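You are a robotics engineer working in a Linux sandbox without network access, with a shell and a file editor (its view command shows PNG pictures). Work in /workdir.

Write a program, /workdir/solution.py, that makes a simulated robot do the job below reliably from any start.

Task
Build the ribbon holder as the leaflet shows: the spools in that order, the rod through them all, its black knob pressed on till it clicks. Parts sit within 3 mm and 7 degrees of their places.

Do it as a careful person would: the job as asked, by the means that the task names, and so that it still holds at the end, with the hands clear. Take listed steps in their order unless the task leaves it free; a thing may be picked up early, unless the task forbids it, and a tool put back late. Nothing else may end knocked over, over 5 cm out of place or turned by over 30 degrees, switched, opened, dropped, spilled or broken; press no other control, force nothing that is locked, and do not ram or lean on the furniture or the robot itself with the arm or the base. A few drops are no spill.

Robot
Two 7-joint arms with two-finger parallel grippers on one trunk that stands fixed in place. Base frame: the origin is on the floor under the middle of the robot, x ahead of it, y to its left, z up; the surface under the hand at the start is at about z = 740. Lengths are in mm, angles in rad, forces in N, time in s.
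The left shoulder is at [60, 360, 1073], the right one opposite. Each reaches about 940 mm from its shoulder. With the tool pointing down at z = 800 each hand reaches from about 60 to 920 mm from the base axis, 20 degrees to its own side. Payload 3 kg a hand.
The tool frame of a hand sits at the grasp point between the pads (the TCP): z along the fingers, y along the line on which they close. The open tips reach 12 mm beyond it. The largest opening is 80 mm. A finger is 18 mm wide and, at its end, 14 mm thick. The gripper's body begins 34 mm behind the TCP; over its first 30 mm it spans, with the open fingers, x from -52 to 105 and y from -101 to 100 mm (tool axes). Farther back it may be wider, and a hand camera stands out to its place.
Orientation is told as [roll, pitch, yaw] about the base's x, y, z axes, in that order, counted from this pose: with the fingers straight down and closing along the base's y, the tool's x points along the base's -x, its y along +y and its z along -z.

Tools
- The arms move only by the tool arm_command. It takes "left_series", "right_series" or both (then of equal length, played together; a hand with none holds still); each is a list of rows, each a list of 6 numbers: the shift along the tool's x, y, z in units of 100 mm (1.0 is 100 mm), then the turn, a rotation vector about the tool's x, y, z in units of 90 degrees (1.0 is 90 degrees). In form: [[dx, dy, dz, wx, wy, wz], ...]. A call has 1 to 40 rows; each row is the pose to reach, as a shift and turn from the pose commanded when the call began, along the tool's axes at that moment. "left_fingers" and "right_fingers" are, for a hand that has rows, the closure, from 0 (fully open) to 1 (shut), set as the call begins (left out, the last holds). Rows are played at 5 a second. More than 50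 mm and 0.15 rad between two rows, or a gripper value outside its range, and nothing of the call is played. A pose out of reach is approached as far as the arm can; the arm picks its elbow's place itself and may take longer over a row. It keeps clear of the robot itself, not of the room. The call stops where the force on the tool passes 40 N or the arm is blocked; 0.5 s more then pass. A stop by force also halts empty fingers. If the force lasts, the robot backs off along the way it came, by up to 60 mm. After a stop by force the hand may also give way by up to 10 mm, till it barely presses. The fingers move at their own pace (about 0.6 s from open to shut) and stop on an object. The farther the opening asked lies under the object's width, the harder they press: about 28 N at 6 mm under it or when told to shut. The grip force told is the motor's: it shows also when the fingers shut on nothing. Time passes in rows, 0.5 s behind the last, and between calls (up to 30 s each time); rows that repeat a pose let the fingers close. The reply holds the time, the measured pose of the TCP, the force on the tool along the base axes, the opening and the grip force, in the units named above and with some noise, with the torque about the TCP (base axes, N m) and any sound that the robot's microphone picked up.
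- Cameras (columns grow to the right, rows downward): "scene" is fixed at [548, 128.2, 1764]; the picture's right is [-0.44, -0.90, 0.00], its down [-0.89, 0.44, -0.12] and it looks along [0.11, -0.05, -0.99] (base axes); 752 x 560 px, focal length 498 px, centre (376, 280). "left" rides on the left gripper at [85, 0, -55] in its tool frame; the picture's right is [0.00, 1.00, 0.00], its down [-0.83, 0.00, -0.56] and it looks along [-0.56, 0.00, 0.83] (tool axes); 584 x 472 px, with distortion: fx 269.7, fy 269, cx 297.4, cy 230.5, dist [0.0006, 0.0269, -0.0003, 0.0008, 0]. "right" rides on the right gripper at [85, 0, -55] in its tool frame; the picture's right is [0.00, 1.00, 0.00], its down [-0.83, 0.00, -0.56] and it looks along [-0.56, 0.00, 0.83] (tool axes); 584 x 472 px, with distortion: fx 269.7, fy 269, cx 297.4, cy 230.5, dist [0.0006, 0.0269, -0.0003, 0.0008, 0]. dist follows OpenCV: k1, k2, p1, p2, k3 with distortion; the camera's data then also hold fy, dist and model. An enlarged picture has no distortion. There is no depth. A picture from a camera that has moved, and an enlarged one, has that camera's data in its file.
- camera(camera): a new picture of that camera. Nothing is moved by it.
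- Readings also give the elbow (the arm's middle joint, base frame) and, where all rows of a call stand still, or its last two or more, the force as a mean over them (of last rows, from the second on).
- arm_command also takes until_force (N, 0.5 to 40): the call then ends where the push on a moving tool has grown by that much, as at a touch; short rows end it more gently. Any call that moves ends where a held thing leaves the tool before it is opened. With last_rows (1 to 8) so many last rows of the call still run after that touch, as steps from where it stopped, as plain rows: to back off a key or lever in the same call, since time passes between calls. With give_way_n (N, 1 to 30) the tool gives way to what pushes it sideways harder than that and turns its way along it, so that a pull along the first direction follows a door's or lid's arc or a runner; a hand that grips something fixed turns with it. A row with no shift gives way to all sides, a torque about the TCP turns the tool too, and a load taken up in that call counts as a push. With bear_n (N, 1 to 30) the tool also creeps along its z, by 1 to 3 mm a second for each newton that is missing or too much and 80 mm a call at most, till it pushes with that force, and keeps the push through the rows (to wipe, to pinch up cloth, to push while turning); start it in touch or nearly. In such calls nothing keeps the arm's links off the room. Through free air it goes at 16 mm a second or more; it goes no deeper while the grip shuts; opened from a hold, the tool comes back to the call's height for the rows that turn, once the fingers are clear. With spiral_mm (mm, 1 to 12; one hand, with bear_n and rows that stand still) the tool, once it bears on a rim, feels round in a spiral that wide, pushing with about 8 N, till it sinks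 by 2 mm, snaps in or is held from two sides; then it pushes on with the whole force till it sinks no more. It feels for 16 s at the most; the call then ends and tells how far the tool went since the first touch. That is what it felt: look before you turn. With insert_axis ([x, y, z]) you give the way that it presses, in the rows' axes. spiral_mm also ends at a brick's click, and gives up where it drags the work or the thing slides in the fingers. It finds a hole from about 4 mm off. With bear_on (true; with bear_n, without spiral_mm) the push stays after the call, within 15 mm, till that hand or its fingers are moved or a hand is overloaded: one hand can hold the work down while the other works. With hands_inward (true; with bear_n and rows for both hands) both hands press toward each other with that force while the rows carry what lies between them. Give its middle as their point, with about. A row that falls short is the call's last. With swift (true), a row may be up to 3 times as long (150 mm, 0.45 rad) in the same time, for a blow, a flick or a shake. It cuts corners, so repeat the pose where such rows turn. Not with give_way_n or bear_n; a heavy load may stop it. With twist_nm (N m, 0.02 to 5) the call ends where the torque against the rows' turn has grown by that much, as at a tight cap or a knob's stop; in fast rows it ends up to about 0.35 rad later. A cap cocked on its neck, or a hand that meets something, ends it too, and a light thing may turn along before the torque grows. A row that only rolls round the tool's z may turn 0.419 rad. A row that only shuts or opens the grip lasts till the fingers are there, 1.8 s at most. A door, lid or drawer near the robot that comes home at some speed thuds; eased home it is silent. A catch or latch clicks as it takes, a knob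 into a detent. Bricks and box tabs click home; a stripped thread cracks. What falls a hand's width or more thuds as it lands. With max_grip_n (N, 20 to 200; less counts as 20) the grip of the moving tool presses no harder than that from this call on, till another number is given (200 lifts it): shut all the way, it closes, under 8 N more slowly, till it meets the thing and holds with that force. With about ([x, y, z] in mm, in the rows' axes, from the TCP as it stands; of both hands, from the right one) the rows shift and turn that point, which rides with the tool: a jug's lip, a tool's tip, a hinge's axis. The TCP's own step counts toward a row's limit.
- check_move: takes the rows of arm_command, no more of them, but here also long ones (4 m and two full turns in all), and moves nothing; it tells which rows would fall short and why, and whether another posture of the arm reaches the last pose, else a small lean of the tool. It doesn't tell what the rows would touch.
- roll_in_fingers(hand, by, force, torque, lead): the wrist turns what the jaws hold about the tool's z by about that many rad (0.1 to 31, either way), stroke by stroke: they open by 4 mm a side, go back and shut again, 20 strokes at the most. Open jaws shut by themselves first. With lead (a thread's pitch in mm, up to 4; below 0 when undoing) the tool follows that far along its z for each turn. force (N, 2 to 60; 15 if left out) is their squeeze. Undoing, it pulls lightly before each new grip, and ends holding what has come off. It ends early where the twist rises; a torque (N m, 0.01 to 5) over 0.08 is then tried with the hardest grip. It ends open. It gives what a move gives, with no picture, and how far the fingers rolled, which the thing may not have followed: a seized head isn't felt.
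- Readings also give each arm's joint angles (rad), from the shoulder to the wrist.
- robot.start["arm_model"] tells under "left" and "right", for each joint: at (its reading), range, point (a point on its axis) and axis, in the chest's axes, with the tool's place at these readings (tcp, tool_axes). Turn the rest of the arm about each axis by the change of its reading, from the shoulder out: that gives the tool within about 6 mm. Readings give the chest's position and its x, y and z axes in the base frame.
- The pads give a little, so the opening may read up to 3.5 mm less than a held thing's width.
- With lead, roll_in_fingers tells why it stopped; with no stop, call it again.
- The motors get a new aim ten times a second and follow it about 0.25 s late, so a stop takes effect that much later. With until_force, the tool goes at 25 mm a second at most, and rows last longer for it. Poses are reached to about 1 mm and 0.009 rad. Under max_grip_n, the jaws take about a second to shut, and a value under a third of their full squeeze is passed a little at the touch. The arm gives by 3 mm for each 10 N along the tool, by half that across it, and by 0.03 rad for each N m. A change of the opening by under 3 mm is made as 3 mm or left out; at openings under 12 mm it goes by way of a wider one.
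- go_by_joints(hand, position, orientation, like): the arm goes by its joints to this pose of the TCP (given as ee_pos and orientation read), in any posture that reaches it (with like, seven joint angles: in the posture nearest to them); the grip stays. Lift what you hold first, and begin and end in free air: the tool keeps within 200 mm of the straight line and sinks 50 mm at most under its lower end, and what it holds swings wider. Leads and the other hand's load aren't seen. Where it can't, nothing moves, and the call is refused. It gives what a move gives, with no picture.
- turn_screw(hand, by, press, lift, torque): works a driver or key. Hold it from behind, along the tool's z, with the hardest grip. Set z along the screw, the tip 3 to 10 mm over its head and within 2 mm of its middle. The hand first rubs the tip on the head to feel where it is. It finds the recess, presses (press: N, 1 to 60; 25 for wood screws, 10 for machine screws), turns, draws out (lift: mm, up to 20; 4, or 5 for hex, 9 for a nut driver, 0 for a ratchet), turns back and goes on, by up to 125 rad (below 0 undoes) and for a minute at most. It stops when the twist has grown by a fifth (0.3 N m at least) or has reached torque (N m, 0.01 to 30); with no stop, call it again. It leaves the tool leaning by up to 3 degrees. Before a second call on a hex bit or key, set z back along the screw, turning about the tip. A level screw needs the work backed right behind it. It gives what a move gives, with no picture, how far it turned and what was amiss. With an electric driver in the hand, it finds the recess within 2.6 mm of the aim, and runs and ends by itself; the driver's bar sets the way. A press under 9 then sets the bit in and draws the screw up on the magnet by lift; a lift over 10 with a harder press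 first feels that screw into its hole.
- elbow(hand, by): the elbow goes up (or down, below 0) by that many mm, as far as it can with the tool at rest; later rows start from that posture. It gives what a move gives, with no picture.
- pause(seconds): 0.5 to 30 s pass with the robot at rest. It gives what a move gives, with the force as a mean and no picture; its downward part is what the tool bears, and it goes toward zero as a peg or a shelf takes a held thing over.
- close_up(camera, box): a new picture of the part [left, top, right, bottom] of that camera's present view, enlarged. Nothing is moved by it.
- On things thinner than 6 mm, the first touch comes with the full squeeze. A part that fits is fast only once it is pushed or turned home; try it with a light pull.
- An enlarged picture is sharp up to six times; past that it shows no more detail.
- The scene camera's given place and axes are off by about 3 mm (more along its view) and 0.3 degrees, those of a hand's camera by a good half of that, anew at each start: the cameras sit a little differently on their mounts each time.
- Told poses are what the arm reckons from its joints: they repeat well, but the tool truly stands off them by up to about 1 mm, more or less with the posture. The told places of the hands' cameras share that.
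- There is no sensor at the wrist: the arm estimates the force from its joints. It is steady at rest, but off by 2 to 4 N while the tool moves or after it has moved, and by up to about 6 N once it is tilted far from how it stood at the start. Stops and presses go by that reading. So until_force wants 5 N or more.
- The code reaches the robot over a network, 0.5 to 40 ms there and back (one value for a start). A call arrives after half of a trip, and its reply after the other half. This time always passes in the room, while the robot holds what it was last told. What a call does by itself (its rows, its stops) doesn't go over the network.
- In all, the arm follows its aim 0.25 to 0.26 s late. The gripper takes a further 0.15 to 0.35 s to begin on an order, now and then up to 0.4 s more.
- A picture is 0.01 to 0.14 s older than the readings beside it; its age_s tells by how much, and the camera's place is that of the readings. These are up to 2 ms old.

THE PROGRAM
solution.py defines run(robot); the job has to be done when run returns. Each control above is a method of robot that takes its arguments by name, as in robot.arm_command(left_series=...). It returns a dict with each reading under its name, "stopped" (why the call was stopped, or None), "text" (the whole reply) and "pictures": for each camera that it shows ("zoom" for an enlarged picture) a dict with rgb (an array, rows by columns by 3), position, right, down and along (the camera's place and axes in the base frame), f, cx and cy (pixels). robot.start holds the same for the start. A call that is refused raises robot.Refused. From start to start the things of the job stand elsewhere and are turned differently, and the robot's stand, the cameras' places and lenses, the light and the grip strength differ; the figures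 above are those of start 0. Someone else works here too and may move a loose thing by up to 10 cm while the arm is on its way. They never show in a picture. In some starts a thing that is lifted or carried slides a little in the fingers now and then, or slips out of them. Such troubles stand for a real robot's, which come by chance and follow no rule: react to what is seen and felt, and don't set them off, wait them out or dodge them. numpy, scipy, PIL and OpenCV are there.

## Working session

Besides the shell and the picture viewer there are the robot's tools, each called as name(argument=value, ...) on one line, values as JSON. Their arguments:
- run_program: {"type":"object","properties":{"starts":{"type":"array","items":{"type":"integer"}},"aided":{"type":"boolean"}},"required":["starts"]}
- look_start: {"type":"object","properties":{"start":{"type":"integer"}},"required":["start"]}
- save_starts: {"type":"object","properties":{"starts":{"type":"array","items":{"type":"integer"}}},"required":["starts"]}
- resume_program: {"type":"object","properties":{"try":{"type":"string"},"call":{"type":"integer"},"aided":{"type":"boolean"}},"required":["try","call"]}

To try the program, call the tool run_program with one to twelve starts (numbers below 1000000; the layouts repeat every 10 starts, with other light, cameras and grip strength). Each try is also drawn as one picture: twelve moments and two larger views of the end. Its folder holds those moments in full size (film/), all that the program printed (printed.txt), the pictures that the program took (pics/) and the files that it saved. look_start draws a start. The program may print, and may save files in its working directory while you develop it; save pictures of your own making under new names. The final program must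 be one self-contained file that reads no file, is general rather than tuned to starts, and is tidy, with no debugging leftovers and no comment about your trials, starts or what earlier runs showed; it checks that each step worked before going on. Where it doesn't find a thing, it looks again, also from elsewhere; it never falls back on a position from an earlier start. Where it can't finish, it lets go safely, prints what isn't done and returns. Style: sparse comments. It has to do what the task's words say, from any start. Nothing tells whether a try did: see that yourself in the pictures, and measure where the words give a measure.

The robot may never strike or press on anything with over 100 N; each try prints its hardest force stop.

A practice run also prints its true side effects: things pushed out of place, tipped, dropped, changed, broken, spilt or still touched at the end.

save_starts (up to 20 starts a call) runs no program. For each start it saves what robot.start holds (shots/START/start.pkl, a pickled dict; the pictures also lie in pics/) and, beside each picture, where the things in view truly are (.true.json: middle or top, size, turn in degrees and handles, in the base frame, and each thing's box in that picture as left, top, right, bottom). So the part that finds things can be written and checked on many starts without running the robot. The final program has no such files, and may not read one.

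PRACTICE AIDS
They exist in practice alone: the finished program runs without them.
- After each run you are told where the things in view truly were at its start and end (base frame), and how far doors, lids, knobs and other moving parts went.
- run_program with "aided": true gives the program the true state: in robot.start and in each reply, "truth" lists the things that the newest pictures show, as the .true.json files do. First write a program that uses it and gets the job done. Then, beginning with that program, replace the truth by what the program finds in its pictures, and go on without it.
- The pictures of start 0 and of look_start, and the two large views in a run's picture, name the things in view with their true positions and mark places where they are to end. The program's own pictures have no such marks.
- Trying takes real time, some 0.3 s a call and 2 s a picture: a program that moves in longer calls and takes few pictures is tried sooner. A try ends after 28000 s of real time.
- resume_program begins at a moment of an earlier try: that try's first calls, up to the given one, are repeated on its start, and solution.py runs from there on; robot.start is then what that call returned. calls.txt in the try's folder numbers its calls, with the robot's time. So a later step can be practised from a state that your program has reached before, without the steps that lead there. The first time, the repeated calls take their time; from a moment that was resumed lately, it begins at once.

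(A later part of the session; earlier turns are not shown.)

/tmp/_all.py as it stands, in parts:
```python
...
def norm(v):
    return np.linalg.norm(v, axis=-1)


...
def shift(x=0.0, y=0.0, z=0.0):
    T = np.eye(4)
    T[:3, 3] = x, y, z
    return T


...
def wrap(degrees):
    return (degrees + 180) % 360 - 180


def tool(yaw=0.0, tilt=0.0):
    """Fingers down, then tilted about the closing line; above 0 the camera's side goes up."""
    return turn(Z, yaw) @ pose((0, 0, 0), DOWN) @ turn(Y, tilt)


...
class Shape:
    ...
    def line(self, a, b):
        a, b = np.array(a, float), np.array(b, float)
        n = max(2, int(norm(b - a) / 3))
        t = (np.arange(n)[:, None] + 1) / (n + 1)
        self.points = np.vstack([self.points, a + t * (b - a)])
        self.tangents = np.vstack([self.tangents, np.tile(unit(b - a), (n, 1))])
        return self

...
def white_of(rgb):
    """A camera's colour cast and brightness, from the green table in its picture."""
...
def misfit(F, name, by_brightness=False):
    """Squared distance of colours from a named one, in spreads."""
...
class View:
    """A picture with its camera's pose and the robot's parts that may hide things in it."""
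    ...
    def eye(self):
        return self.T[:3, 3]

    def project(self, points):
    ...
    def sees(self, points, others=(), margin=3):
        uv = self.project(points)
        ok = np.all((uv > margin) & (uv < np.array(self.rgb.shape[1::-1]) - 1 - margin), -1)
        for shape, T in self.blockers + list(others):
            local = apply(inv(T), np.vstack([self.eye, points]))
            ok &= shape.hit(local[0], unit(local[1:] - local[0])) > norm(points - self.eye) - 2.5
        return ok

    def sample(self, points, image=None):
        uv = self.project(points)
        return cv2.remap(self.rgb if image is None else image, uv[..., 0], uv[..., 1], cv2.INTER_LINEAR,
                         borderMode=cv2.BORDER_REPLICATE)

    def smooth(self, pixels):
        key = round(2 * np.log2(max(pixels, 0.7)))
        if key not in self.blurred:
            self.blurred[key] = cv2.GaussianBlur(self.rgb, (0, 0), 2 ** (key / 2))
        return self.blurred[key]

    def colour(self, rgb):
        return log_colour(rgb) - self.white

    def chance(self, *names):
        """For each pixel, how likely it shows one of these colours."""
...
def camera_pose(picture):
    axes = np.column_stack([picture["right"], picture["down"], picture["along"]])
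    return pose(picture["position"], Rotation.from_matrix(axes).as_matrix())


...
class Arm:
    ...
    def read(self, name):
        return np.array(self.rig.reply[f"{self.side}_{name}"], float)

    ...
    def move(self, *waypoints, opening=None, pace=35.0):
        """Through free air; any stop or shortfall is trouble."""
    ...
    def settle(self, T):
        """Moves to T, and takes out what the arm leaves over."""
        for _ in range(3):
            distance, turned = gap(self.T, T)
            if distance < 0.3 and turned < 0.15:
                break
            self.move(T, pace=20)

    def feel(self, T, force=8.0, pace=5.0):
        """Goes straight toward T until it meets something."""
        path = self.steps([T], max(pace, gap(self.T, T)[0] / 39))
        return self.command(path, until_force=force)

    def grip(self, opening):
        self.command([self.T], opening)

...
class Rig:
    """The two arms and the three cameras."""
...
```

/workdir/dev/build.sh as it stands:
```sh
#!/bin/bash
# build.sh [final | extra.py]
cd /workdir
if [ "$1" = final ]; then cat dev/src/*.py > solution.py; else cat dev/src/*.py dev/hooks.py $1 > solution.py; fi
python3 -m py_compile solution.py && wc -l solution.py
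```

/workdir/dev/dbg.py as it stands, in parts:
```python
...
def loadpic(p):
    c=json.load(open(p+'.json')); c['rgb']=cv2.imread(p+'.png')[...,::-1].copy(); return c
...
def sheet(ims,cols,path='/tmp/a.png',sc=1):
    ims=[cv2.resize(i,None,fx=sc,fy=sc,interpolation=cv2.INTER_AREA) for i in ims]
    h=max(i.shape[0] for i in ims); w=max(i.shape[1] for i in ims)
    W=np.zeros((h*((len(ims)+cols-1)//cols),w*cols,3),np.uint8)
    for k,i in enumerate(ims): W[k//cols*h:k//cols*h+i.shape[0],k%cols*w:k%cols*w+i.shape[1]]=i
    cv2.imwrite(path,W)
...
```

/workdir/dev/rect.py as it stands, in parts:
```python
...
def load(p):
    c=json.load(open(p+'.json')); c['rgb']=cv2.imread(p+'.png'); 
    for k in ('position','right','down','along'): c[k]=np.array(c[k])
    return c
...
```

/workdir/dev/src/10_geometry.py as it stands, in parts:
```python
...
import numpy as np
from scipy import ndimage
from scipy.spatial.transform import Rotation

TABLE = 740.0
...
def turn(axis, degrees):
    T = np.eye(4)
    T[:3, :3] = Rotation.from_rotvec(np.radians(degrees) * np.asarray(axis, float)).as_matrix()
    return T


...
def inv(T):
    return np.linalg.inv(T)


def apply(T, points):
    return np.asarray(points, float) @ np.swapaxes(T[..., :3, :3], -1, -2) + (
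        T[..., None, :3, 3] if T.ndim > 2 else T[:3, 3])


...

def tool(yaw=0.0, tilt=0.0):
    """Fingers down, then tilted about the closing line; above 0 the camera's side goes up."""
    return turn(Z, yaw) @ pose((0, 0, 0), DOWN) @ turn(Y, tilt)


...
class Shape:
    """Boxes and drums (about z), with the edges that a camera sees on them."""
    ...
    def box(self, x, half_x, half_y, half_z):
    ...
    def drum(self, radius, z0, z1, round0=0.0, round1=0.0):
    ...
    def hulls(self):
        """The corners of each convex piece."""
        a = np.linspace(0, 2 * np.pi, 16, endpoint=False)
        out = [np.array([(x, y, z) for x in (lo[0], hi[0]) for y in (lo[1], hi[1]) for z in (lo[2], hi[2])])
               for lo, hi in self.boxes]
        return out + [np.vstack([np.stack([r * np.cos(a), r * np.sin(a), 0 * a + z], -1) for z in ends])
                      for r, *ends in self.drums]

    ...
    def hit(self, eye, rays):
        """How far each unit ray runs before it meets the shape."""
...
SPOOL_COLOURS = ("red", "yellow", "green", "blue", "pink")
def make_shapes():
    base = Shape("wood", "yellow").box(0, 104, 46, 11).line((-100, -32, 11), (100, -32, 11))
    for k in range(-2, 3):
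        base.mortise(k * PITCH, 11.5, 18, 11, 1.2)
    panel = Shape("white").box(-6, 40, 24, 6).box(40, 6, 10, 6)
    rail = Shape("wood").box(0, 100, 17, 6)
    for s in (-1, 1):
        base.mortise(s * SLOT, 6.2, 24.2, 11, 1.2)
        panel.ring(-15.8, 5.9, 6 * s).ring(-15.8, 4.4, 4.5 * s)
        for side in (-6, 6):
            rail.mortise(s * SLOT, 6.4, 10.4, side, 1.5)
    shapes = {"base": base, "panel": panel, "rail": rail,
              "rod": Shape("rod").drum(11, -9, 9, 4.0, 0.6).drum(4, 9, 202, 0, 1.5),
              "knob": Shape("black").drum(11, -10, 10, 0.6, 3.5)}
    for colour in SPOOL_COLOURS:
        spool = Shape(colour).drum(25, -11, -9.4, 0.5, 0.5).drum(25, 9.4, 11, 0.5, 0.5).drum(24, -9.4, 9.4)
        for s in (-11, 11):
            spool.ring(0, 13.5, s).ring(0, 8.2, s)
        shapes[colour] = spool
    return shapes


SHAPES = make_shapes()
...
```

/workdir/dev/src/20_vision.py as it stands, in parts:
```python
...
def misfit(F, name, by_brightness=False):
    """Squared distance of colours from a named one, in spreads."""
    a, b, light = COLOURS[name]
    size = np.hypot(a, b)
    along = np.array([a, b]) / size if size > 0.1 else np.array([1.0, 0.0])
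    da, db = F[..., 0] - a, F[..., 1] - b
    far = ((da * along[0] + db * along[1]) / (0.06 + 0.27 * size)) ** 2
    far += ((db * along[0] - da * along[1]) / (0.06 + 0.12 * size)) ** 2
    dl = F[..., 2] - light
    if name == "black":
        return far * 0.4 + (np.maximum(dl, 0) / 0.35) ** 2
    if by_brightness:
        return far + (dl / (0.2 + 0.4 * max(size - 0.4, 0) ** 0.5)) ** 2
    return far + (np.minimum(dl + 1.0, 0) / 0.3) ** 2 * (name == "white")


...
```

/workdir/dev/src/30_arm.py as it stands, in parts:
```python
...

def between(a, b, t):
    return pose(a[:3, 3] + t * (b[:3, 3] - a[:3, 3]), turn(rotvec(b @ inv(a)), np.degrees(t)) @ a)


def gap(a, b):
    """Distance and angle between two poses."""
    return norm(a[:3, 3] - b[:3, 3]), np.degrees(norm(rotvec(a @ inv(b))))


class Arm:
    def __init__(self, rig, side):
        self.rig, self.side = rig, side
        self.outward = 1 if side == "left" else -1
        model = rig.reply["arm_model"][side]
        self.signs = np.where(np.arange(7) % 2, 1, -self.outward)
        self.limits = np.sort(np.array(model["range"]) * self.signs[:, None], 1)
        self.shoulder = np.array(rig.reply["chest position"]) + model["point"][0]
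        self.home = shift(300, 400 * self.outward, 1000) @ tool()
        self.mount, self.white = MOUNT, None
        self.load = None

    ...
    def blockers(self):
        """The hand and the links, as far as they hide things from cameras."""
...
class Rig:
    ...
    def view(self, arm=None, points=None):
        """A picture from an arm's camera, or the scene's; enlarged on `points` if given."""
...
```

View /tmp/a.png

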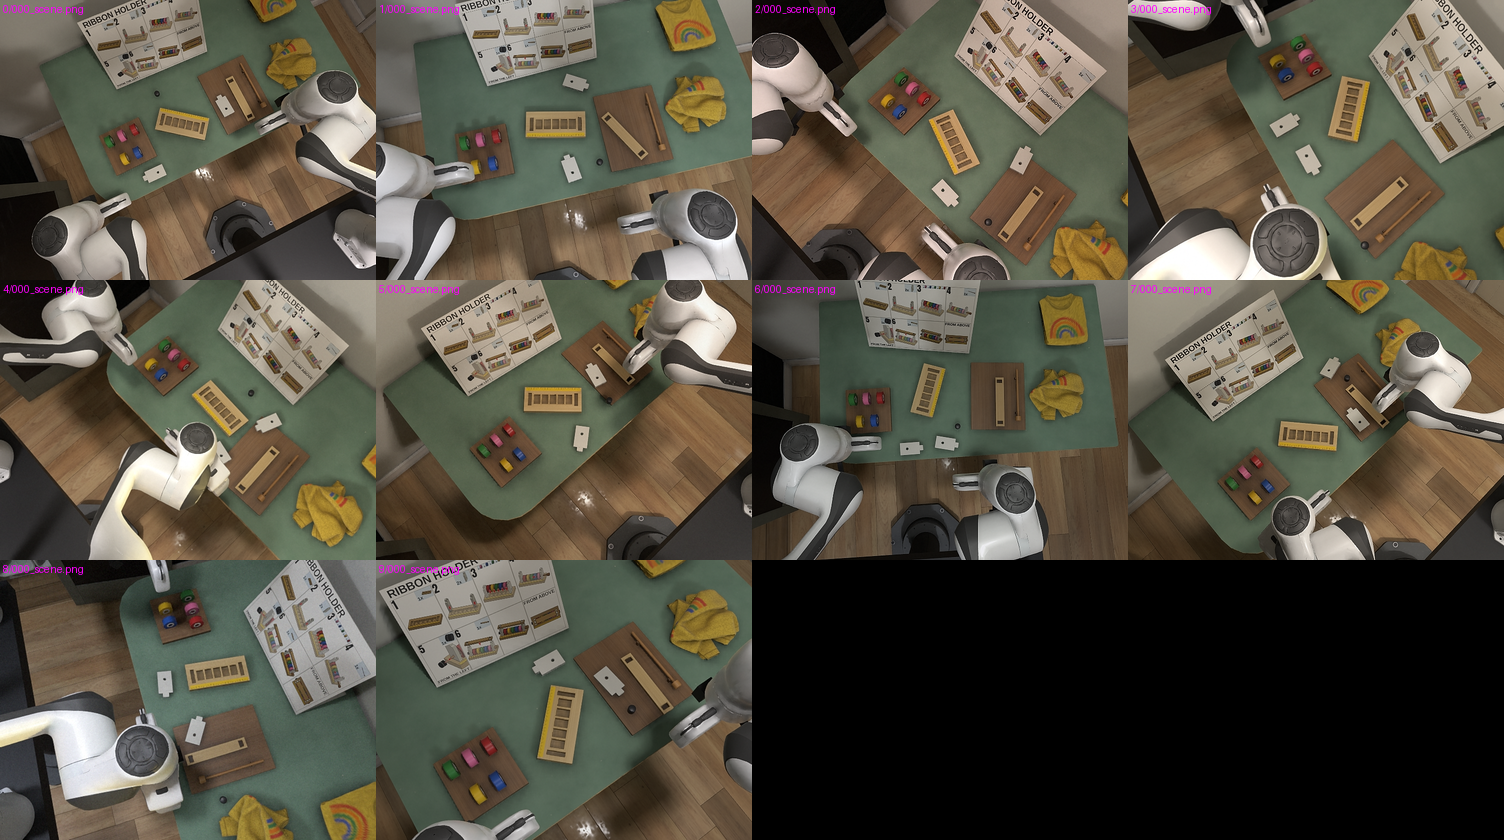

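```bash
cd /workdir; cat > /tmp/x.py <<'E'
def run(robot):
    rig=Rig(robot)
    tr=robot.start['truth']; tr=tr['things'] if isinstance(tr,dict) else tr
    get=lambda n:[t for t in tr if t['name']==n]
    b=get('ribbon holder base')[0]
    a=rig.left
    rig.right.move(shift(390,-420,1000)@tool())
    c=np.array(b['centre'])
    yaw=wrap(b['yaw']-90)
    G=shift(c[0],c[1],763)@tool(yaw)
    a.move(shift(z=80)@G,opening=43)
    a.settle(shift(z=20)@G)
    r=a.feel(G); print(r['stopped'],a.T[:3,3])
    a.grip(0); print(a.opening,a.read('finger_force'))
    a.move(shift(z=40)@G); print(a.opening,a.read('wrist_force'))
    P=shift(680,60,763)@tool(yaw+39)
    a.move(shift(z=40)@P)
    r=a.feel(shift(z=-3)@P); print(r['stopped'],a.T[:3,3],r['text'][-600:])
    a.grip(43); a.move(shift(z=100)@P)
    p=[t for t in get('end panel') if t['centre'][1]>0][0]
    c=np.array(p['centre'])
    G=shift(c[0],c[1],752+14.8)@tool(0,40)
    a.move(shift(z=100)@G,opening=0)
    a.move(shift(z=15)@G)
    r=a.feel(shift(z=-6)@G,6); print(r['stopped'],a.T[:3,3],a.read('wrist_force'))
    T=a.T
    a.move(shift(z=-1.5)@T); print(a.read('wrist_force'))
    a.move(shift(y=50,z=-1.5)@T,pace=8); print(a.read('wrist_force'),a.T[:3,3])
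    a.move(shift(z=100)@a.T)
    a.move(shift(390,420,1000)@tool())
E
dev/build.sh /tmp/x.py
```

```text
642 solution.py
```

run_program(starts=[0], aided=true)

```text
start 0: the program ran to its end; ended at 33 s after 19 calls; force stops 0; side effects: none; picture: runs/007_start0/film.png
truly, at the start (base frame, mm): ribbon holder base middle [733.0, 63.0, 751.0], turned 51.0 degrees; satin ribbon spool middle [795.0, 248.0, 771.0], turned 38.0 degrees; satin ribbon spool middle [705.0, 331.0, 771.0], turned 38.0 degrees; satin ribbon spool middle [795.0, 358.0, 771.0], turned 38.0 degrees; satin ribbon spool middle [705.0, 275.0, 771.0], turned 38.0 degrees; satin ribbon spool middle [795.0, 303.0, 771.0], turned 38.0 degrees; end panel middle [600.0, 256.0, 746.0], turned 88.0 degrees; end panel middle [727.0, -127.0, 754.0], turned 3.0 degrees; spool rod middle [751.0, -270.0, 764.0], turned -90.0 degrees; top rail middle [723.0, -200.0, 754.0], turned 0.0 degrees; rod knob middle [897.0, 101.0, 750.0], turned -15.0 degrees; holder parts board middle [750.0, -195.0, 752.0], turned -90.0 degrees; reel board middle [750.0, 303.0, 747.0], turned -90.0 degrees; yellow t-shirt middle [772.0, -473.0, 762.0], its own corners (two of the hem, then the upper outer ends) [[721.0, -480.0, 745.0], [740.0, -471.0, 742.0], [810.0, -530.0, 741.0], [688.0, -395.0, 741.0]], the middle of its top edge [820.0, -429.0, 742.0], 22% lying open
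truly, at the end (base frame, mm): ribbon holder base middle [680.0, 60.0, 751.0], turned 90.0 degrees; satin ribbon spool middle [795.0, 248.0, 771.0], turned 38.0 degrees; satin ribbon spool middle [705.0, 331.0, 771.0], turned 38.0 degrees; satin ribbon spool middle [795.0, 358.0, 771.0], turned 38.0 degrees; satin ribbon spool middle [705.0, 275.0, 771.0], turned 38.0 degrees; satin ribbon spool middle [795.0, 303.0, 771.0], turned 38.0 degrees; end panel middle [600.0, 304.0, 746.0], turned 88.0 degrees; end panel middle [727.0, -127.0, 754.0], turned 3.0 degrees; spool rod middle [751.0, -270.0, 764.0], turned -90.0 degrees; top rail middle [723.0, -200.0, 754.0], turned 0.0 degrees; rod knob middle [897.0, 101.0, 750.0], turned -15.0 degrees
None [732.8  62.5 763.3]
34.9 27.9
34.9 [ 1.   0.9 -3.9]
stopped in row 9 (left hand): the force on the tool changed by as much as was asked; the commanded pose now lies on the row's line, as far along as the tool got [680.4  60.  763.8] ]
right_orientation: [0.0, 0.0, 0.0]
right_wrist_force: [-1.4, 0.7, 1.6]
right_wrist_torque: [-0.12, -0.11, 0.32]
right_gripper_width: 79.9
right_finger_force: 0.1
right_joint angles: [-0.012, -0.588, -0.176, 2.824, -0.126, 0.902, -0.082]
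right_elbow: [-47.9, -372.9, 1381.0]
left joints allow a turn about the tool's z of: [4.538, -2.094]
chest position: [0.1, -0.0, 1073.0]
chest axes: [[1.0, 0.0, 0.0], [0.0, 1.0, 0.0], [0.0, 0.0, 1.0]]
stopped in row 9 (left hand): the force on the tool changed by as much as was asked; the commanded pose now lies on the row's line, as far along as the tool got
stopped in row 5 (left hand): the force on the tool changed by as much as was asked; the commanded pose now lies on the row's line, as far along as the tool got [598.9 256.4 767. ] [ 1.8  2.9 -0.4]
[1.3 0.9 2.6]
[0.7 0.8 7.2] [600.  306.7 766.9]
```

```bash
cd /workdir
cat > /tmp/t.py <<'E'
exec(open('/workdir/dev/dbg.py').read())
import glob
best=[]
for p in glob.glob('/workdir/runs/00[2-5]*/pics/*.json'):
    c=loadpic(p[:-5])
    if c['position'][2]>1500: continue
    v=View(c,camera_pose(c),0)
    P=np.array([[650,-270,760],[860,-270,760.]])
    if v.sees(P).all(): best.append((norm(np.diff(v.project(P),axis=0))[0],p,v))
best.sort(key=lambda b:-b[0])
print([(int(b[0]),b[1][-30:],b[2].eye) for b in best[:6]])
ims=[]
for b in best[:3]:
    g=np.stack(np.meshgrid(np.arange(620,890,.25),np.arange(-235,-305,-.25),[764.]),-1)[:,:,0]
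    im=(255*(b[2].sample(g)[...,::-1]/255)**.7).astype(np.uint8)
    for x in range(620,890,10): cv2.line(im,((x-620)*4,0),((x-620)*4,8 if x%50 else 20),(255,255,255))
    ims.append(im)
sheet(ims,1)
E
python3 /tmp/t.py
```

```text
[(179, '004_start0/pics/025_right.json', array([ 571.9, -270.8,  895.8])), (168, '/005_start0/pics/027_left.json', array([845.1, 200.1, 920.8])), (129, '004_start0/pics/019_right.json', array([ 538.4, -201.2,  833.4])), (106, '002_start0/pics/000_right.json', array([ 482.3, -199.5, 1079.7])), (106, '003_start0/pics/000_right.json', array([ 482.3, -199.5, 1079.7])), (106, '004_start0/pics/000_right.json', array([ 482.3, -199.5, 1079.7]))]
```

View /tmp/a.png

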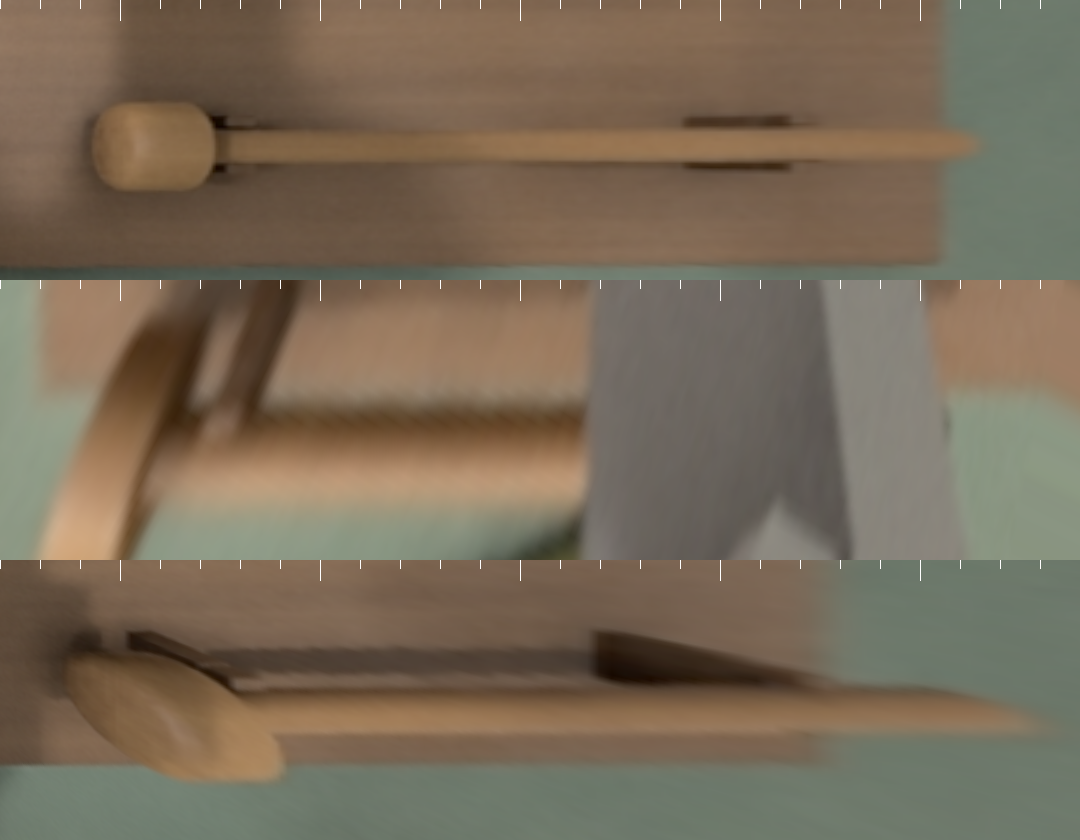

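```bash
cd /workdir; python3 - <<'E'
import re
p='dev/src/10_geometry.py'; s=open(p).read()
s=s.replace("from scipy import ndimage\n","from scipy import ndimage, optimize\n")
s=s.replace('''"knob": Shape("black").drum(11, -10, 10, 0.6, 3.5)}''','''"knob": Shape("black").drum(11, -10, 10, 0.6, 3.5),
              "parts board": Shape("board").box(0, 140, 110, 4), "reel board": Shape("board").box(0, 90, 90, 7.5)}''')
open(p,'w').write(s)
p='dev/src/30_arm.py'; s=open(p).read()
s=s.replace("self.home = shift(300, 400 * self.outward, 1000) @ tool()","self.home = shift(390, 430 * self.outward, 1000) @ tool()")
open(p,'w').write(s)
E
cat > dev/src/25_search.py <<'E'


# ---------------------------------------------------------------- the table from above

CELL = 2.0
PLANE = np.stack(np.meshgrid(np.arange(400, 1240, CELL), np.arange(-880, 800, CELL), [TABLE + 10], indexing="ij"),
                 -1)[:, :, 0]
LYING = turn(Y, -90)
# how a part can rest, and the headings to try for that
RESTS = {"base": [(shift(), range(0, 180, 4))],
         "parts board": [(shift(), range(0, 180, 4))],
         "reel board": [(shift(), range(0, 90, 5))],
         "panel": [(shift(), range(0, 360, 10)), (turn(X, 90), range(0, 360, 10)), (LYING, range(0, 180, 15))],
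         "rail": [(shift(), range(0, 180, 4)), (turn(X, 90), range(0, 180, 3))],
         "rod": [(LYING, range(0, 360, 2))],
         "knob": [(shift(), [0]), (turn(Y, 180), [0]), (LYING, range(0, 360, 30))],
         **{colour: [(LYING, range(0, 180, 12)), (shift(), [0])] for colour in SPOOL_COLOURS}}


def cells(points):
    index = np.rint((points[..., :2] - PLANE[0, 0, :2]) / CELL).astype(int)
    return np.clip(index[..., 0], 0, PLANE.shape[0] - 1), np.clip(index[..., 1], 0, PLANE.shape[1] - 1)


def disc(radius):
    return cv2.getStructuringElement(cv2.MORPH_ELLIPSE, (2 * int(radius / CELL) + 1,) * 2)


def raised(heights, things):
    """The height map with these (shape, pose) pairs on it."""
    heights = heights.copy()
    for shape, T in things:
        i, j = cells(apply(T, shape.corners()))
        area = np.s_[max(i.min() - 1, 0):i.max() + 2, max(j.min() - 1, 0):j.max() + 2]
        eyes = PLANE[area].reshape(-1, 3) + 500 * Z
        drop = shape.hit(apply(inv(T), eyes), np.tile(-T[2, :3], (len(eyes), 1)))
        heights[area] = np.maximum(heights[area], (eyes[:, 2] - drop).reshape(heights[area].shape))
    return heights


def underside(shape, T):
    """Points on the lower face of a shape."""
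    corners = apply(T, shape.corners())
    lo, hi = corners.min(0), corners.max(0)
    eyes = np.stack(np.meshgrid(np.arange(lo[0], hi[0], 3.0), np.arange(lo[1], hi[1], 3.0), [lo[2] - 5]), -1)
    eyes = eyes.reshape(-1, 3)
    rise = shape.hit(apply(inv(T), eyes), np.tile(T[2, :3], (len(eyes), 1)))
    return np.vstack([corners, eyes[np.isfinite(rise)] + rise[np.isfinite(rise), None] * Z])


def rested(shape, T, heights, lean=0.25):
    """The pose in which a shape comes to rest from T on these heights."""
    P = underside(shape, T)
    middle = apply(T, shape.corners()).mean(0)
    rise = np.column_stack([np.ones(len(P)), P[:, 1] - middle[1], middle[0] - P[:, 0]])
    dz, ax, ay = optimize.linprog([1, 0, 0], -rise, P[:, 2] - heights[cells(P)],
                                  bounds=[(None, None), (-lean, lean), (-lean, lean)]).x
    return shift(*middle + dz * Z) @ turn((ax, ay, 0), np.degrees(1)) @ shift(*-middle) @ T


def silhouette(shape, T, eye, corner=PLANE[0, 0], size=PLANE.shape[:2]):
    """The cells of the plane that a shape covers for this eye."""
    mask = np.zeros(size, np.uint8)
    for hull in shape.hulls():
        P = apply(T, hull)
        P = eye + (P - eye) * ((corner[2] - eye[2]) / np.minimum(P[:, 2:] - eye[2], -1))
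        outline = cv2.convexHull(np.rint((P - corner)[:, 1::-1] / CELL * 16).astype(np.int32))
        cv2.fillConvexPoly(mask, outline, 1, shift=4)
    return mask


def seen_cells(view):
    coarse = PLANE[2::4, 2::4]
    return view.sees(coarse.reshape(-1, 3)).reshape(coarse.shape[:2]).repeat(4, 0).repeat(4, 1)


def guesses(view, kind, heights, allowed):
    """Rough poses of a part, from where its colour fills its outline and stays out of the rim round it."""
    shape = SHAPES[kind]
    evidence = view.sample(PLANE, view.chance(*shape.colours)) * allowed
    middle = (shape.corners().min(0) + shape.corners().max(0)) / 2
    half = int(norm(shape.corners() - middle).max() / CELL) + 8
    least = 0.25 * min(silhouette(shape, shift(800, 0, TABLE) @ rest, np.array([800, 0, 2000])).sum()
                       for rest, _ in RESTS[kind])
    blobs = ndimage.label(cv2.dilate((evidence > 0.35).astype(np.uint8), disc(4)))[0]
    padded = np.pad(evidence, 2 * half)
    found = []
    for k, area in enumerate(ndimage.find_objects(blobs)):
        if evidence[area][blobs[area] == k + 1].sum() < least:
            continue
        centre = PLANE[area].mean((0, 1))
        crop = padded[area[0].start + half:area[0].stop + 3 * half, area[1].start + half:area[1].stop + 3 * half]
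        for rest, headings in RESTS[kind]:
            for yaw in headings:
                T = shift(*centre) @ turn(Z, yaw) @ rest @ shift(*-middle)
                T[2, 3] += min(np.median(heights[area]), TABLE + 8) - apply(T, shape.corners())[:, 2].min()
                mask = silhouette(shape, T, view.eye, centre - half * CELL * (X + Y), (2 * half + 1,) * 2)
                rim = cv2.dilate(mask, disc(6)) - mask
                score = cv2.matchTemplate(crop, (mask / mask.sum() - rim / rim.sum()).astype(np.float32), cv2.TM_CCORR)
                at = np.unravel_index(score.argmax(), score.shape)
                found.append((score.max(), shift(*PLANE[area][at] - centre) @ T))
    best = []
    for score, T in sorted(found, key=lambda f: -f[0]):
        if score > 0.12 and len(best) < 6 and not any(gap(T, U)[0] < 15 and gap(T, U)[1] < 25 for _, U in best):
            best.append((score, T))
    return best


def table_cells(view):
    """The cells on the table, and those on which it lies bare."""
    bare = misfit(view.colour(view.sample(PLANE - 10 * Z, view.smooth(1.0))), "table") < 3.5
    bare = cv2.morphologyEx((bare & seen_cells(view)).astype(np.uint8), cv2.MORPH_OPEN, disc(6))
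    blobs, count = ndimage.label(bare)
    sizes = ndimage.sum(bare, blobs, range(count + 1))
    top = np.zeros_like(bare)
    cv2.fillConvexPoly(top, cv2.convexHull(cv2.findNonZero((sizes > sizes.max() / 10)[blobs].astype(np.uint8))), 1)
    return top > 0, bare > 0
E
python3 - <<'E'
p='/workdir/dev/src/30_arm.py'; s=open(p).read()
a=s.index("def between"); b=s.index("class Arm")
mv=s[a:b]; s=s[:a]+s[b:]; open(p,'w').write(s)
p='/workdir/dev/src/10_geometry.py'; s=open(p).read()
s=s.replace("def tool(",mv+"def tool("); open(p,'w').write(s)
E
cat >> dev/dbg.py <<'E'
def truthT(t,kind):
    c=np.array(t['centre'])
    return c
KIND={'ribbon holder base':'base','end panel':'panel','spool rod':'rod','top rail':'rail','rod knob':'knob','holder parts board':'parts board','reel board':'reel board','satin ribbon spool':'spool'}
def shotview(n):
    c=loadpic(f'/workdir/shots/{n}/pics/000_scene'); st=pickle.load(open(f'/workdir/shots/{n}/start.pkl','rb'))
    class R: start=st
    rig=Rig(R)
    return View(c,camera_pose(c),white_of(c['rgb']),rig.left.blockers()+rig.right.blockers()), json.load(open(f'/workdir/shots/{n}/pics/000_scene.true.json'))['things'],rig
E
cat > /tmp/t.py <<'E'
exec(open('/workdir/dev/dbg.py').read())
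ims=[]
for n in range(20):
    v,tr,rig=shotview(n)
    top,bare=table_cells(v); H=np.full(top.shape,TABLE,np.float32)
    t0=time.time(); out=[]
    for kind in SHAPES:
        g=guesses(v,kind,H,top&seen_cells(v))
        k='spool' if kind in SPOOL_COLOURS else kind
        cs=[np.array(t['centre']) for t in tr if KIND.get(t['name'])==k]
        s=''
        for sc,T in g[:3]:
            m=apply(T,(SHAPES[kind].corners().min(0)+SHAPES[kind].corners().max(0))/2)
            d=min([norm((m-c)[:2]) for c in cs]+[999])
            s+='%d%s'%(sc*100,'+' if d<12 else 'x')
        out.append(kind[:4]+':'+s)
    print(n,'%.1fs'%(time.time()-t0),' '.join(out))
    if n<10:
        im=v.sample(PLANE)[...,::-1].astype(np.uint8); im[~top]//=3; im[bare]=(0,90,0); ims.append(im[::-1,::-1])
sheet(ims,3,sc=.55)
E
python3 /tmp/t.py
```

```text
0 6.7s base:56+46x46x pane:83+77+73+ rail:55+49+42x rod:33x32x26x knob:68+68+68+ part:41+27+26x reel:42+30x28+ red:76+57+55+ yell:76+57+57+ gree:74+57+54+ blue:80+58+55+ pink:72+54+53+
1 5.7s base:54x50x50+ pane:79+70x53x rail:49x44x41x rod:24x22x22x knob:70x70x68+ part:47+36+29x reel:33+32x28x red:76+57+52+ yell:62+53x52x gree:75+57+55+ blue:77+58+54+ pink:71+55+54+
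2 5.3s base:59+48x44x pane:80+72+70x rail:52+44x37x rod:31x31x28x knob:66x66x65x part:44+34+28+ reel:36+30x26+ red:77+62+57+ yell:71+60+57+ gree:72+61+58+ blue:73+60+57+ pink:66+57+54+
3 5.8s base:60x48x46+ pane:81+71+70+ rail:58+42x40x rod:27+27x26x knob:66x66x65+ part:45+30x28x reel:31x26+25x red:72+58+55+ yell:63+58+58x gree:69+61+60+ blue:66+59+57+ pink:61+54+52+
4 5.7s base:55+48x47x pane:78+69x56x rail:60+45x43x rod:28x28x26x knob:67+66+65+ part:41+31x28x reel:29+26x24+ red:71+58x53+ yell:65+58x57x gree:66x58x56x blue:69+59+56x pink:62+56x53x
5 4.7s base:55+24x24x pane:81+74+72+ rail:50x42x42x rod:25x24x24x knob:71x69x68+ part:30+25x23x reel:41x32x29x red:65+54+46+ yell:77+56+56+ gree:81+55+51+ blue:83+58+50+ pink:74+51+46+
6 6.0s base:55x51+49x pane:82+80+72+ rail:46+44x38x rod:33x32x31x knob:66x66x64+ part:49+34+29x reel:32+31x28x red:76+60+53+ yell:70+56+55+ gree:75+60+56+ blue:76+58+56+ pink:64+56+50+
7 5.8s base:55+49x44x pane:65+61+60+ rail:45x44x42x rod:31x31x27x knob:67x67x67x part:30+27x27x reel:39+33x30x red:65+54+45+ yell:76+60x58x gree:80+55+52+ blue:81+57+50+ pink:73+49+46+
8 5.7s base:59x55+48x pane:79+78+73x rail:53+48x43x rod:28x28x27x knob:64+63+60x part:45+35x32x reel:34x26x23x red:61+50x48+ yell:57x56+54x gree:60+54x52+ blue:68+60x57+ pink:57+54+51x
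9 5.0s base:54+48x47x pane:67+63+58x rail:48+48+46x rod:25+23x23x knob:73x73x71x part:42+29+25x reel:41+28+28x red:69+58+54+ yell:81+57+57+ gree:81+56+54+ blue:85+57+53+ pink:76+53+49+
10 6.7s base:55+52x42x pane:78+78+68+ rail:52+50x47x rod:26x26x25x knob:75x75+75+ part:37+29+25x reel:41+31x29+ red:76+57+56+ yell:77+56+56+ gree:77+56+53+ blue:83+58+52+ pink:73+56+49+
11 6.1s base:57x56x52+ pane:79+70x58+ rail:53+45x41x rod:30x27x27x knob:70x70x69+ part:45+37+33x reel:38x33x30x red:77+61+54+ yell:71+57+56x gree:75+59+56+ blue:77+59+55+ pink:70+57+53+
12 6.5s base:54x53+51x pane:74+65+63+ rail:49x41x40x rod:33x32x31x knob:66x66x65x part:36+33x28+ reel:42x30x28x red:66+53+46+ yell:74+50x50x gree:78+52+49+ blue:78+57+48+ pink:71+49+48+
13 5.6s base:48x46x45x pane:75+65x60x rail:35x28x25x rod:30x28x22x knob:68+68+66+ part: reel:34x31+30x red:71+56x55+ yell:66+61x57x gree:67x61x57+ blue:70+60x59+ pink:60+54+53x
14 5.0s base:56+55x46x pane:79+76+69x rail:51+45x43x rod:27x27x26+ knob:72+71+68+ part:39+32x30x reel:28+28x26+ red:71+57+54+ yell:67+60x58x gree:68+60+59x blue:71+60x59+ pink:56+51+51+
15 5.8s base:57+48x44x pane:81+78+69x rail:60+47x45+ rod:25x25+24x knob:63x61x60x part:45+32+25x reel:28x27x27x red:69+56+53+ yell:60x57x56x gree:44+38+37+ blue:66+58+55+ pink:60+54+52+
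16 6.0s base:53+46x45x pane:74+68+60x rail:44+44x43x rod:27x27x23x knob:70x69x68x part:42+29+27x reel:39+30x29x red:61+51+43x yell:77+52+51x gree:78+54+54+ blue:79+54+50+ pink:74+52+51+
17 5.4s base:55+53x46x pane:76+67+56+ rail:57+55+43x rod:27x26x25x knob:73x73x70x part:42+29+28x reel:39+33x29x red:76+57+53+ yell:74+57+56+ gree:75+57+55+ blue:78+57+54+ pink:69+57+52+
18 5.7s base:59x55+46x pane:79+70x64+ rail:49x45+42x rod:30x28x26+ knob:71+70+68+ part:39+35x35x reel:35x27x23x red:69+55x52+ yell:58+56x56x gree:64+58x55x blue:68+59x58+ pink:57+52x50x
19 5.6s base:53+47x46x pane:69+60x60+ rail:53+51+47x rod:24x23x19x knob:68x67x67x part:42+31+25x reel:40x29x26x red:63+55+49+ yell:78+57+55+ gree:80+56+51+ blue:81+57+51+ pink:77+52+49+
```

View /tmp/a.png

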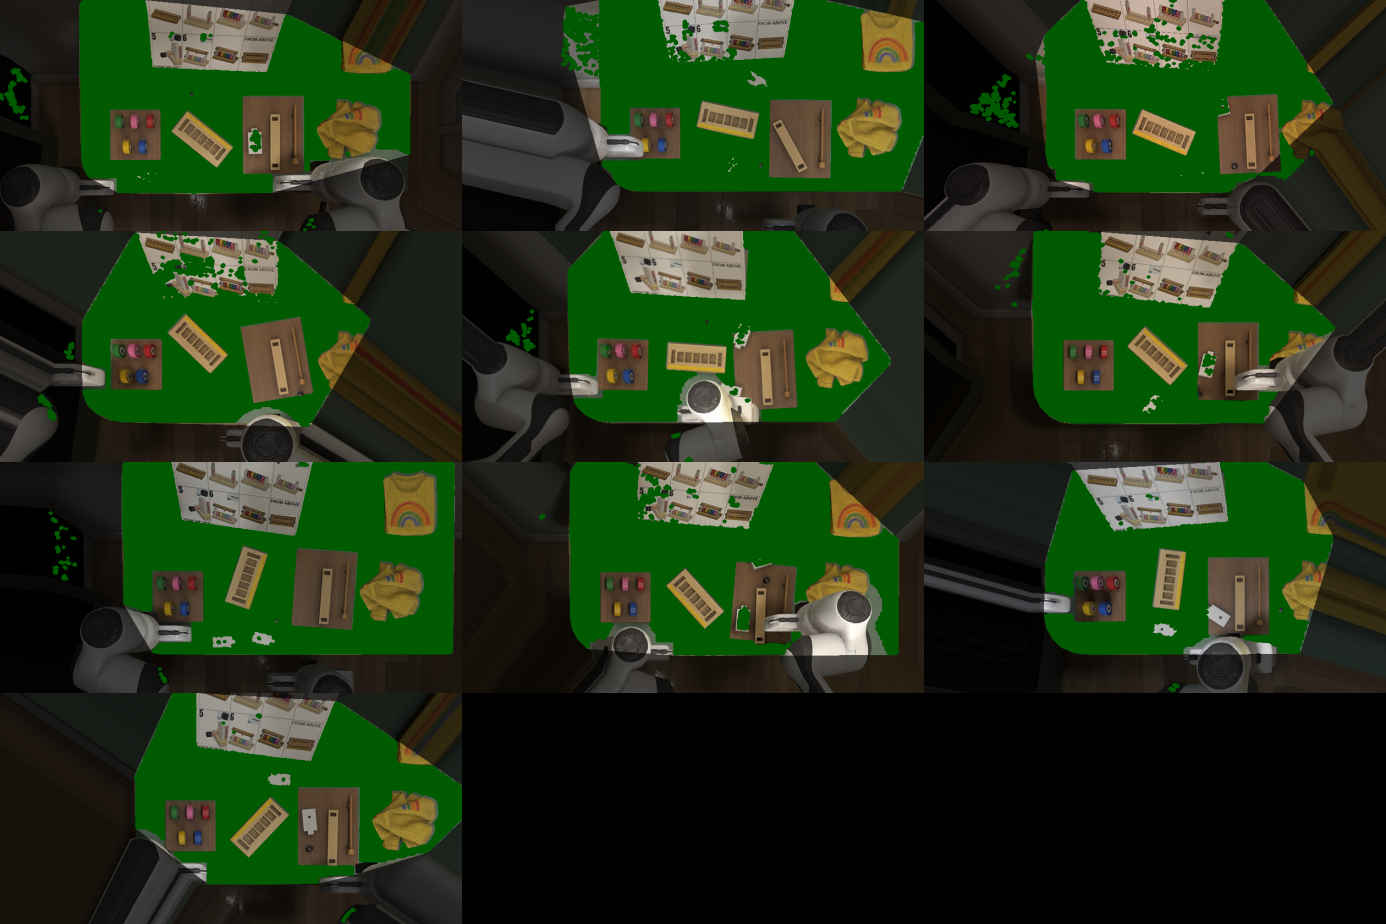

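```bash
cd /workdir; cat > /tmp/t.py <<'E'
exec(open('/workdir/dev/dbg.py').read())
ims=[]
for n in (0,1,3,6,8,9,11,15,18,19):
    v,tr,rig=shotview(n)
    r=[t for t in tr if t['name']=='spool rod'][0]; c=np.array(r['centre'])
    g=np.stack(np.meshgrid(np.arange(-150,150,1.)+c[0],np.arange(100,-50,-1.)+c[1],[764.]),-1)[:,:,0]
    rgb=v.sample(g); F=v.colour(v.sample(g,v.smooth(.7)))
    row=[rgb[...,::-1].astype(np.uint8)]
    for ch in (v.sample(g,v.chance('rod'))*255,v.sample(g,v.chance('board'))*255,(-F[...,1]-.1)*500,(F[...,2]+.8)*200):
        row.append(cv2.cvtColor(np.clip(ch,0,255).astype(np.uint8),cv2.COLOR_GRAY2BGR))
    ims+=row
sheet(ims,5,sc=.8)
E
python3 /tmp/t.py
```

```text
(no output)
```

View /tmp/a.png

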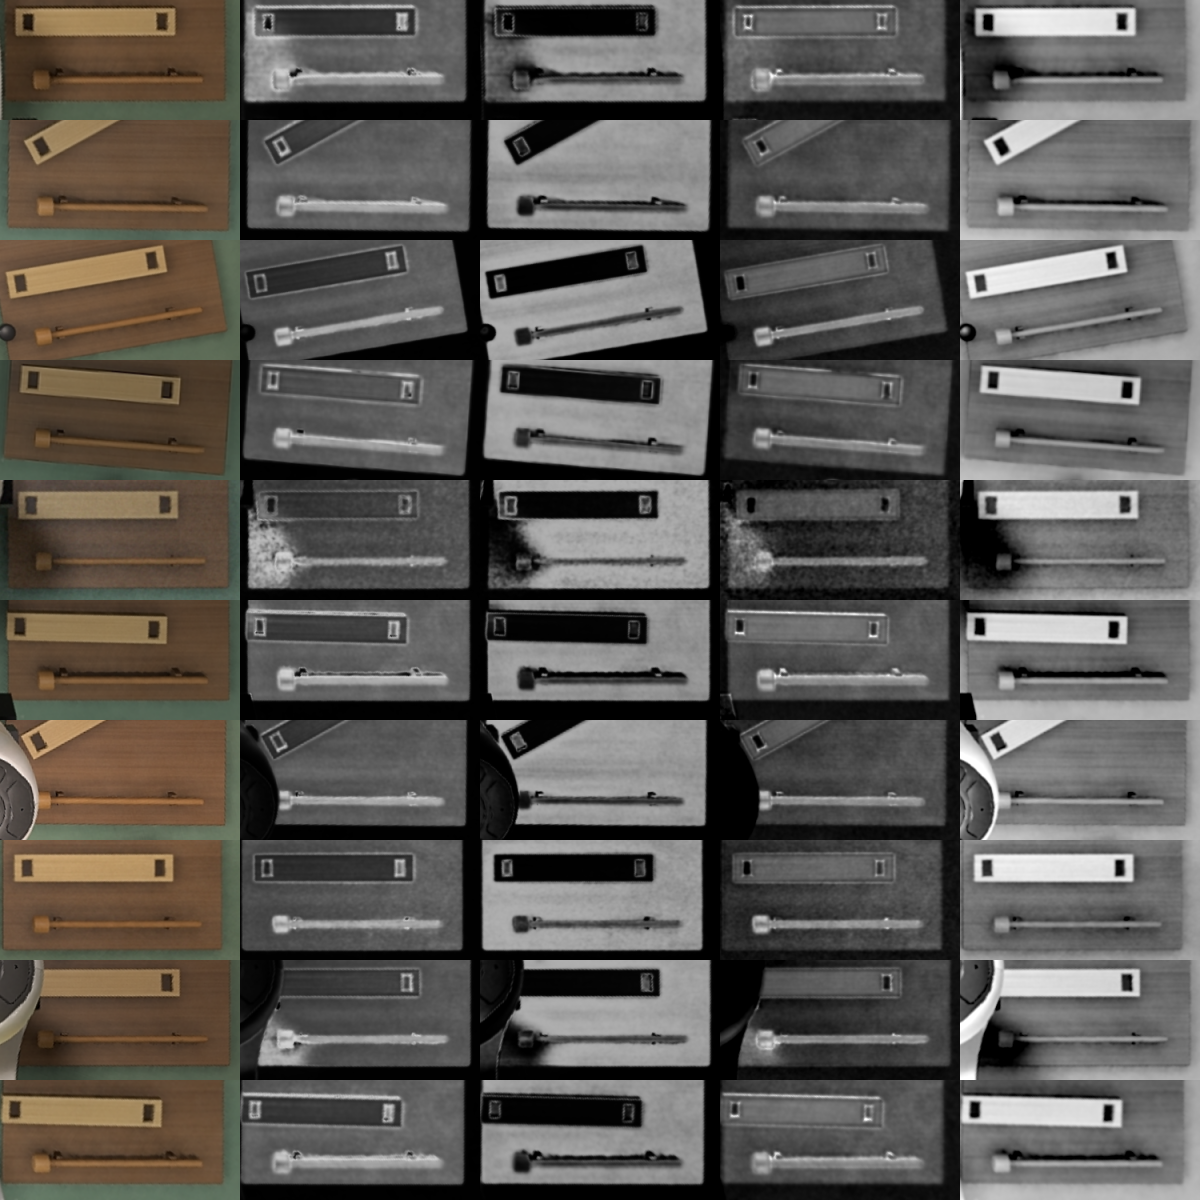

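```bash
cd /workdir; python3 - <<'E'
p='/workdir/dev/src/25_search.py'; s=open(p).read()
s=s.replace("evidence = view.sample(PLANE, view.chance(*shape.colours)) * allowed","evidence = np.clip((view.sample(PLANE, view.chance(*shape.colours)) - 0.3) / 0.3, 0, 1) * allowed")
s=s.replace("(evidence > 0.35)","(evidence > 0.5)")
s=s.replace("score = cv2.matchTemplate(crop, (mask / mask.sum() - rim / rim.sum()).astype(np.float32), cv2.TM_CCORR)",
"pattern = (mask / mask.sum() - 1.2 * rim / rim.sum()).astype(np.float32)\n                score = cv2.matchTemplate(crop, pattern, cv2.TM_CCORR)")
s=s.replace("score > 0.12","score > 0.2")
a=s.index("def table_cells")
s=s[:a]+'''def morph(mask, operation, radius):
    return cv2.morphologyEx(mask.astype(np.uint8), operation, disc(radius)) > 0


def large(mask, area):
    blobs, count = ndimage.label(mask)
    return (ndimage.sum(mask, blobs, range(count + 1)) * CELL ** 2 > area)[blobs]


def read_table(view):
    """The cells of the table's top, those where it lies bare, and the heights of other people's things on it."""
    seen = seen_cells(view)
    F = view.colour(view.sample(PLANE, view.smooth(1.0)))
    bare = morph((misfit(F, "table") < 1.4) & seen, cv2.MORPH_OPEN, 4)
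    top = np.zeros_like(bare)
    top[ndimage.find_objects(large(morph(bare, cv2.MORPH_OPEN, 12), 30000).astype(int))[0]] = True
    wooden = view.sample(PLANE, view.chance("wood", "board", "rod")) > 0.5
    other = morph(top & seen & ~bare & ~wooden, cv2.MORPH_OPEN, 4)
    core = large(morph(morph(other, cv2.MORPH_CLOSE, 24) & ~bare, cv2.MORPH_OPEN, 34), 9000)
    clutter = ndimage.binary_dilation(core, iterations=22, mask=core | other)
    white = view.sample(PLANE, view.chance("white"))
    heights = np.full(top.shape, TABLE, np.float32)
    blobs, count = ndimage.label(clutter)
    for blob in (blobs == k + 1 for k in range(count)):
        heap = np.minimum(25 + 1.5 * CELL * ndimage.distance_transform_edt(blob), 85)
        heights[blob] += 300 if white[blob].mean() > 0.25 else heap[blob]
    return top, bare & top, heights
'''
open(p,'w').write(s)
p='/workdir/dev/src/20_vision.py'; s=open(p).read()
s=s.replace('''    if by_brightness:
        return far''','''    if by_brightness:
        if name in ("table", "board"):
            dl = np.maximum(dl, dl / 2.5)
        return far''')
open(p,'w').write(s)
E
cat > /tmp/t.py <<'E'
exec(open('/workdir/dev/dbg.py').read())
ims=[]
for n in range(20):
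    v,tr,rig=shotview(n)
    top,bare,H=read_table(v)
    t0=time.time(); out=[]
    allowed=top&seen_cells(v)&~morph(H>TABLE,cv2.MORPH_DILATE,4)
    for kind in SHAPES:
        g=guesses(v,kind,H,allowed)
        k='spool' if kind in SPOOL_COLOURS else kind
        cs=[np.array(t['centre']) for t in tr if KIND.get(t['name'])==k]
        s=''
        for sc,T in g[:2+(kind=='panel')]:
            m=apply(T,(SHAPES[kind].corners().min(0)+SHAPES[kind].corners().max(0))/2)
            d=min([norm((m-c)[:2]) for c in cs]+[999])
            s+='%d%s'%(sc*100,'+' if d<15 else 'x')
        out.append(kind[:2]+':'+s)
    print(n,'%.0fs'%(time.time()-t0),' '.join(out))
    if n<12:
        im=v.sample(PLANE)[...,::-1].astype(np.uint8); im[~top]//=3; im[bare]=(0,90,0); im[H>TABLE,0]=255;im[H>TABLE+100,2]=0; ims.append(im[::-1,::-1])
sheet(ims,3,sc=.5)
E
python3 /tmp/t.py
```

```text
0 2s ba:66+27x pa:90+84+78+ ra:71+65+ ro:63+49+ kn:62+62+ pa:69+45+ re:48x44+ re: ye:37x36x gr: bl: pi:
1 2s ba:63+27x pa:85+74+67+ ra:71+58x ro:64x48+ kn:63+62+ pa:79+58+ re:48x42x re: ye:32x32x gr: bl: pi:
2 2s ba:67+28x pa:84+83+73+ ra:74+56x ro:71+57+ kn:57+56+ pa:75+48+ re:44x43x re: ye:45x37x gr: bl: pi:
3 2s ba:56+30x pa:88+80+76+ ra:77+57x ro:78+63+ kn:63+61+ pa:73+45x re:56x41+ re: ye:52x42x gr: bl: pi:
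4 2s ba:66+30x pa:85+75x52x ra:81+55x ro:76+60+ kn:60+58+ pa:67+45+ re:42x40+ re: ye:52x50x gr: bl: pi:
5 3s ba:65+25x pa:87+81+76+ ra:66x53x ro:35+34x kn:71+71+ pa:60+48+ re:50x47x re: ye:51x47x gr: bl: pi:
6 2s ba:62+27x pa:90+86+77+ ra:68+57+ ro:72+57+ kn:57+56+ pa:82+57+ re:50x43x re: ye:48x37x gr: bl: pi:
7 2s ba:64+44x pa:79+74+73+ ra:54x53x ro:40+39x kn:52+52+ pa:61+45x re:60x47x re: ye:61x58x gr: bl: pi:
8 2s ba:65+35+ pa:87+86+83x ra:73+60x ro:67+54+ kn:58+57+ pa:76+49+ re:59x41+ re: ye:34x32x gr: bl: pi:
9 2s ba:65+26x pa:80+78+69+ ra:68+67+ ro:69+50+ kn:62+61+ pa:72+45+ re:48+36x re: ye:48x41x gr: bl: pi:
10 3s ba:63+25x pa:85+84+73+ ra:66+65x ro:62+53+ kn:73+73+ pa:60+45+ re:46+41x re: ye:31x29x gr: bl: pi:
11 2s ba:62+27x pa:86+75+75x ra:73+56x ro:56x56+ kn:65+63+ pa:72+59+ re:57x45x re: ye:34x33x gr: bl: pi:
12 3s ba:63+20x pa:83+75+72+ ra:63x52x ro:40x40+ kn:62+61+ pa:65+52x re:49x36x re: ye:32x31x gr: bl: pi:
13 3s ba:33+30x pa:82+70x59x ra:46x32x ro:73+58+ kn:74+74+ pa:39+36x re:51x44x re: ye:56x48x gr: bl: pi:
14 2s ba:63+25x pa:86+81+73x ra:69+60x ro:74+61+ kn:67+67+ pa:63+47x re:43x40+ re: ye:40x36x gr: bl: pi:
15 2s ba:68+51x pa:87+84+73+ ra:79+58x ro:80+64+ kn:57+56x pa:70+50+ re:53+49x re:75+58+ ye:61x61x gr:43+38+ bl:69+58+ pi:68+61+
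16 2s ba:66+23x pa:82+74+56x ra:69+68x ro:46+34+ kn:52+52+ pa:75+51+ re:69+49+ re:71+52+ ye:86+56+ gr:83+54+ bl:83+55+ pi:84+57+
17 3s ba:63+29x pa:82+72+72+ ra:75+72+ ro:76+60+ kn:60+59+ pa:70+46+ re:53x45+ re: ye:41x36x gr: bl: pi:
18 2s ba:65+36+ pa:86+75x70+ ra:62x61+ ro:76+63+ kn:68+67+ pa:65+51x re:63x42x re: ye:37x34x gr: bl: pi:
19 3s ba:64+27x pa:80+76+69x ra:72+71+ ro:65+47+ kn:57+57+ pa:71+52+ re:48x40x re: ye:49x39x gr: bl: pi:
```

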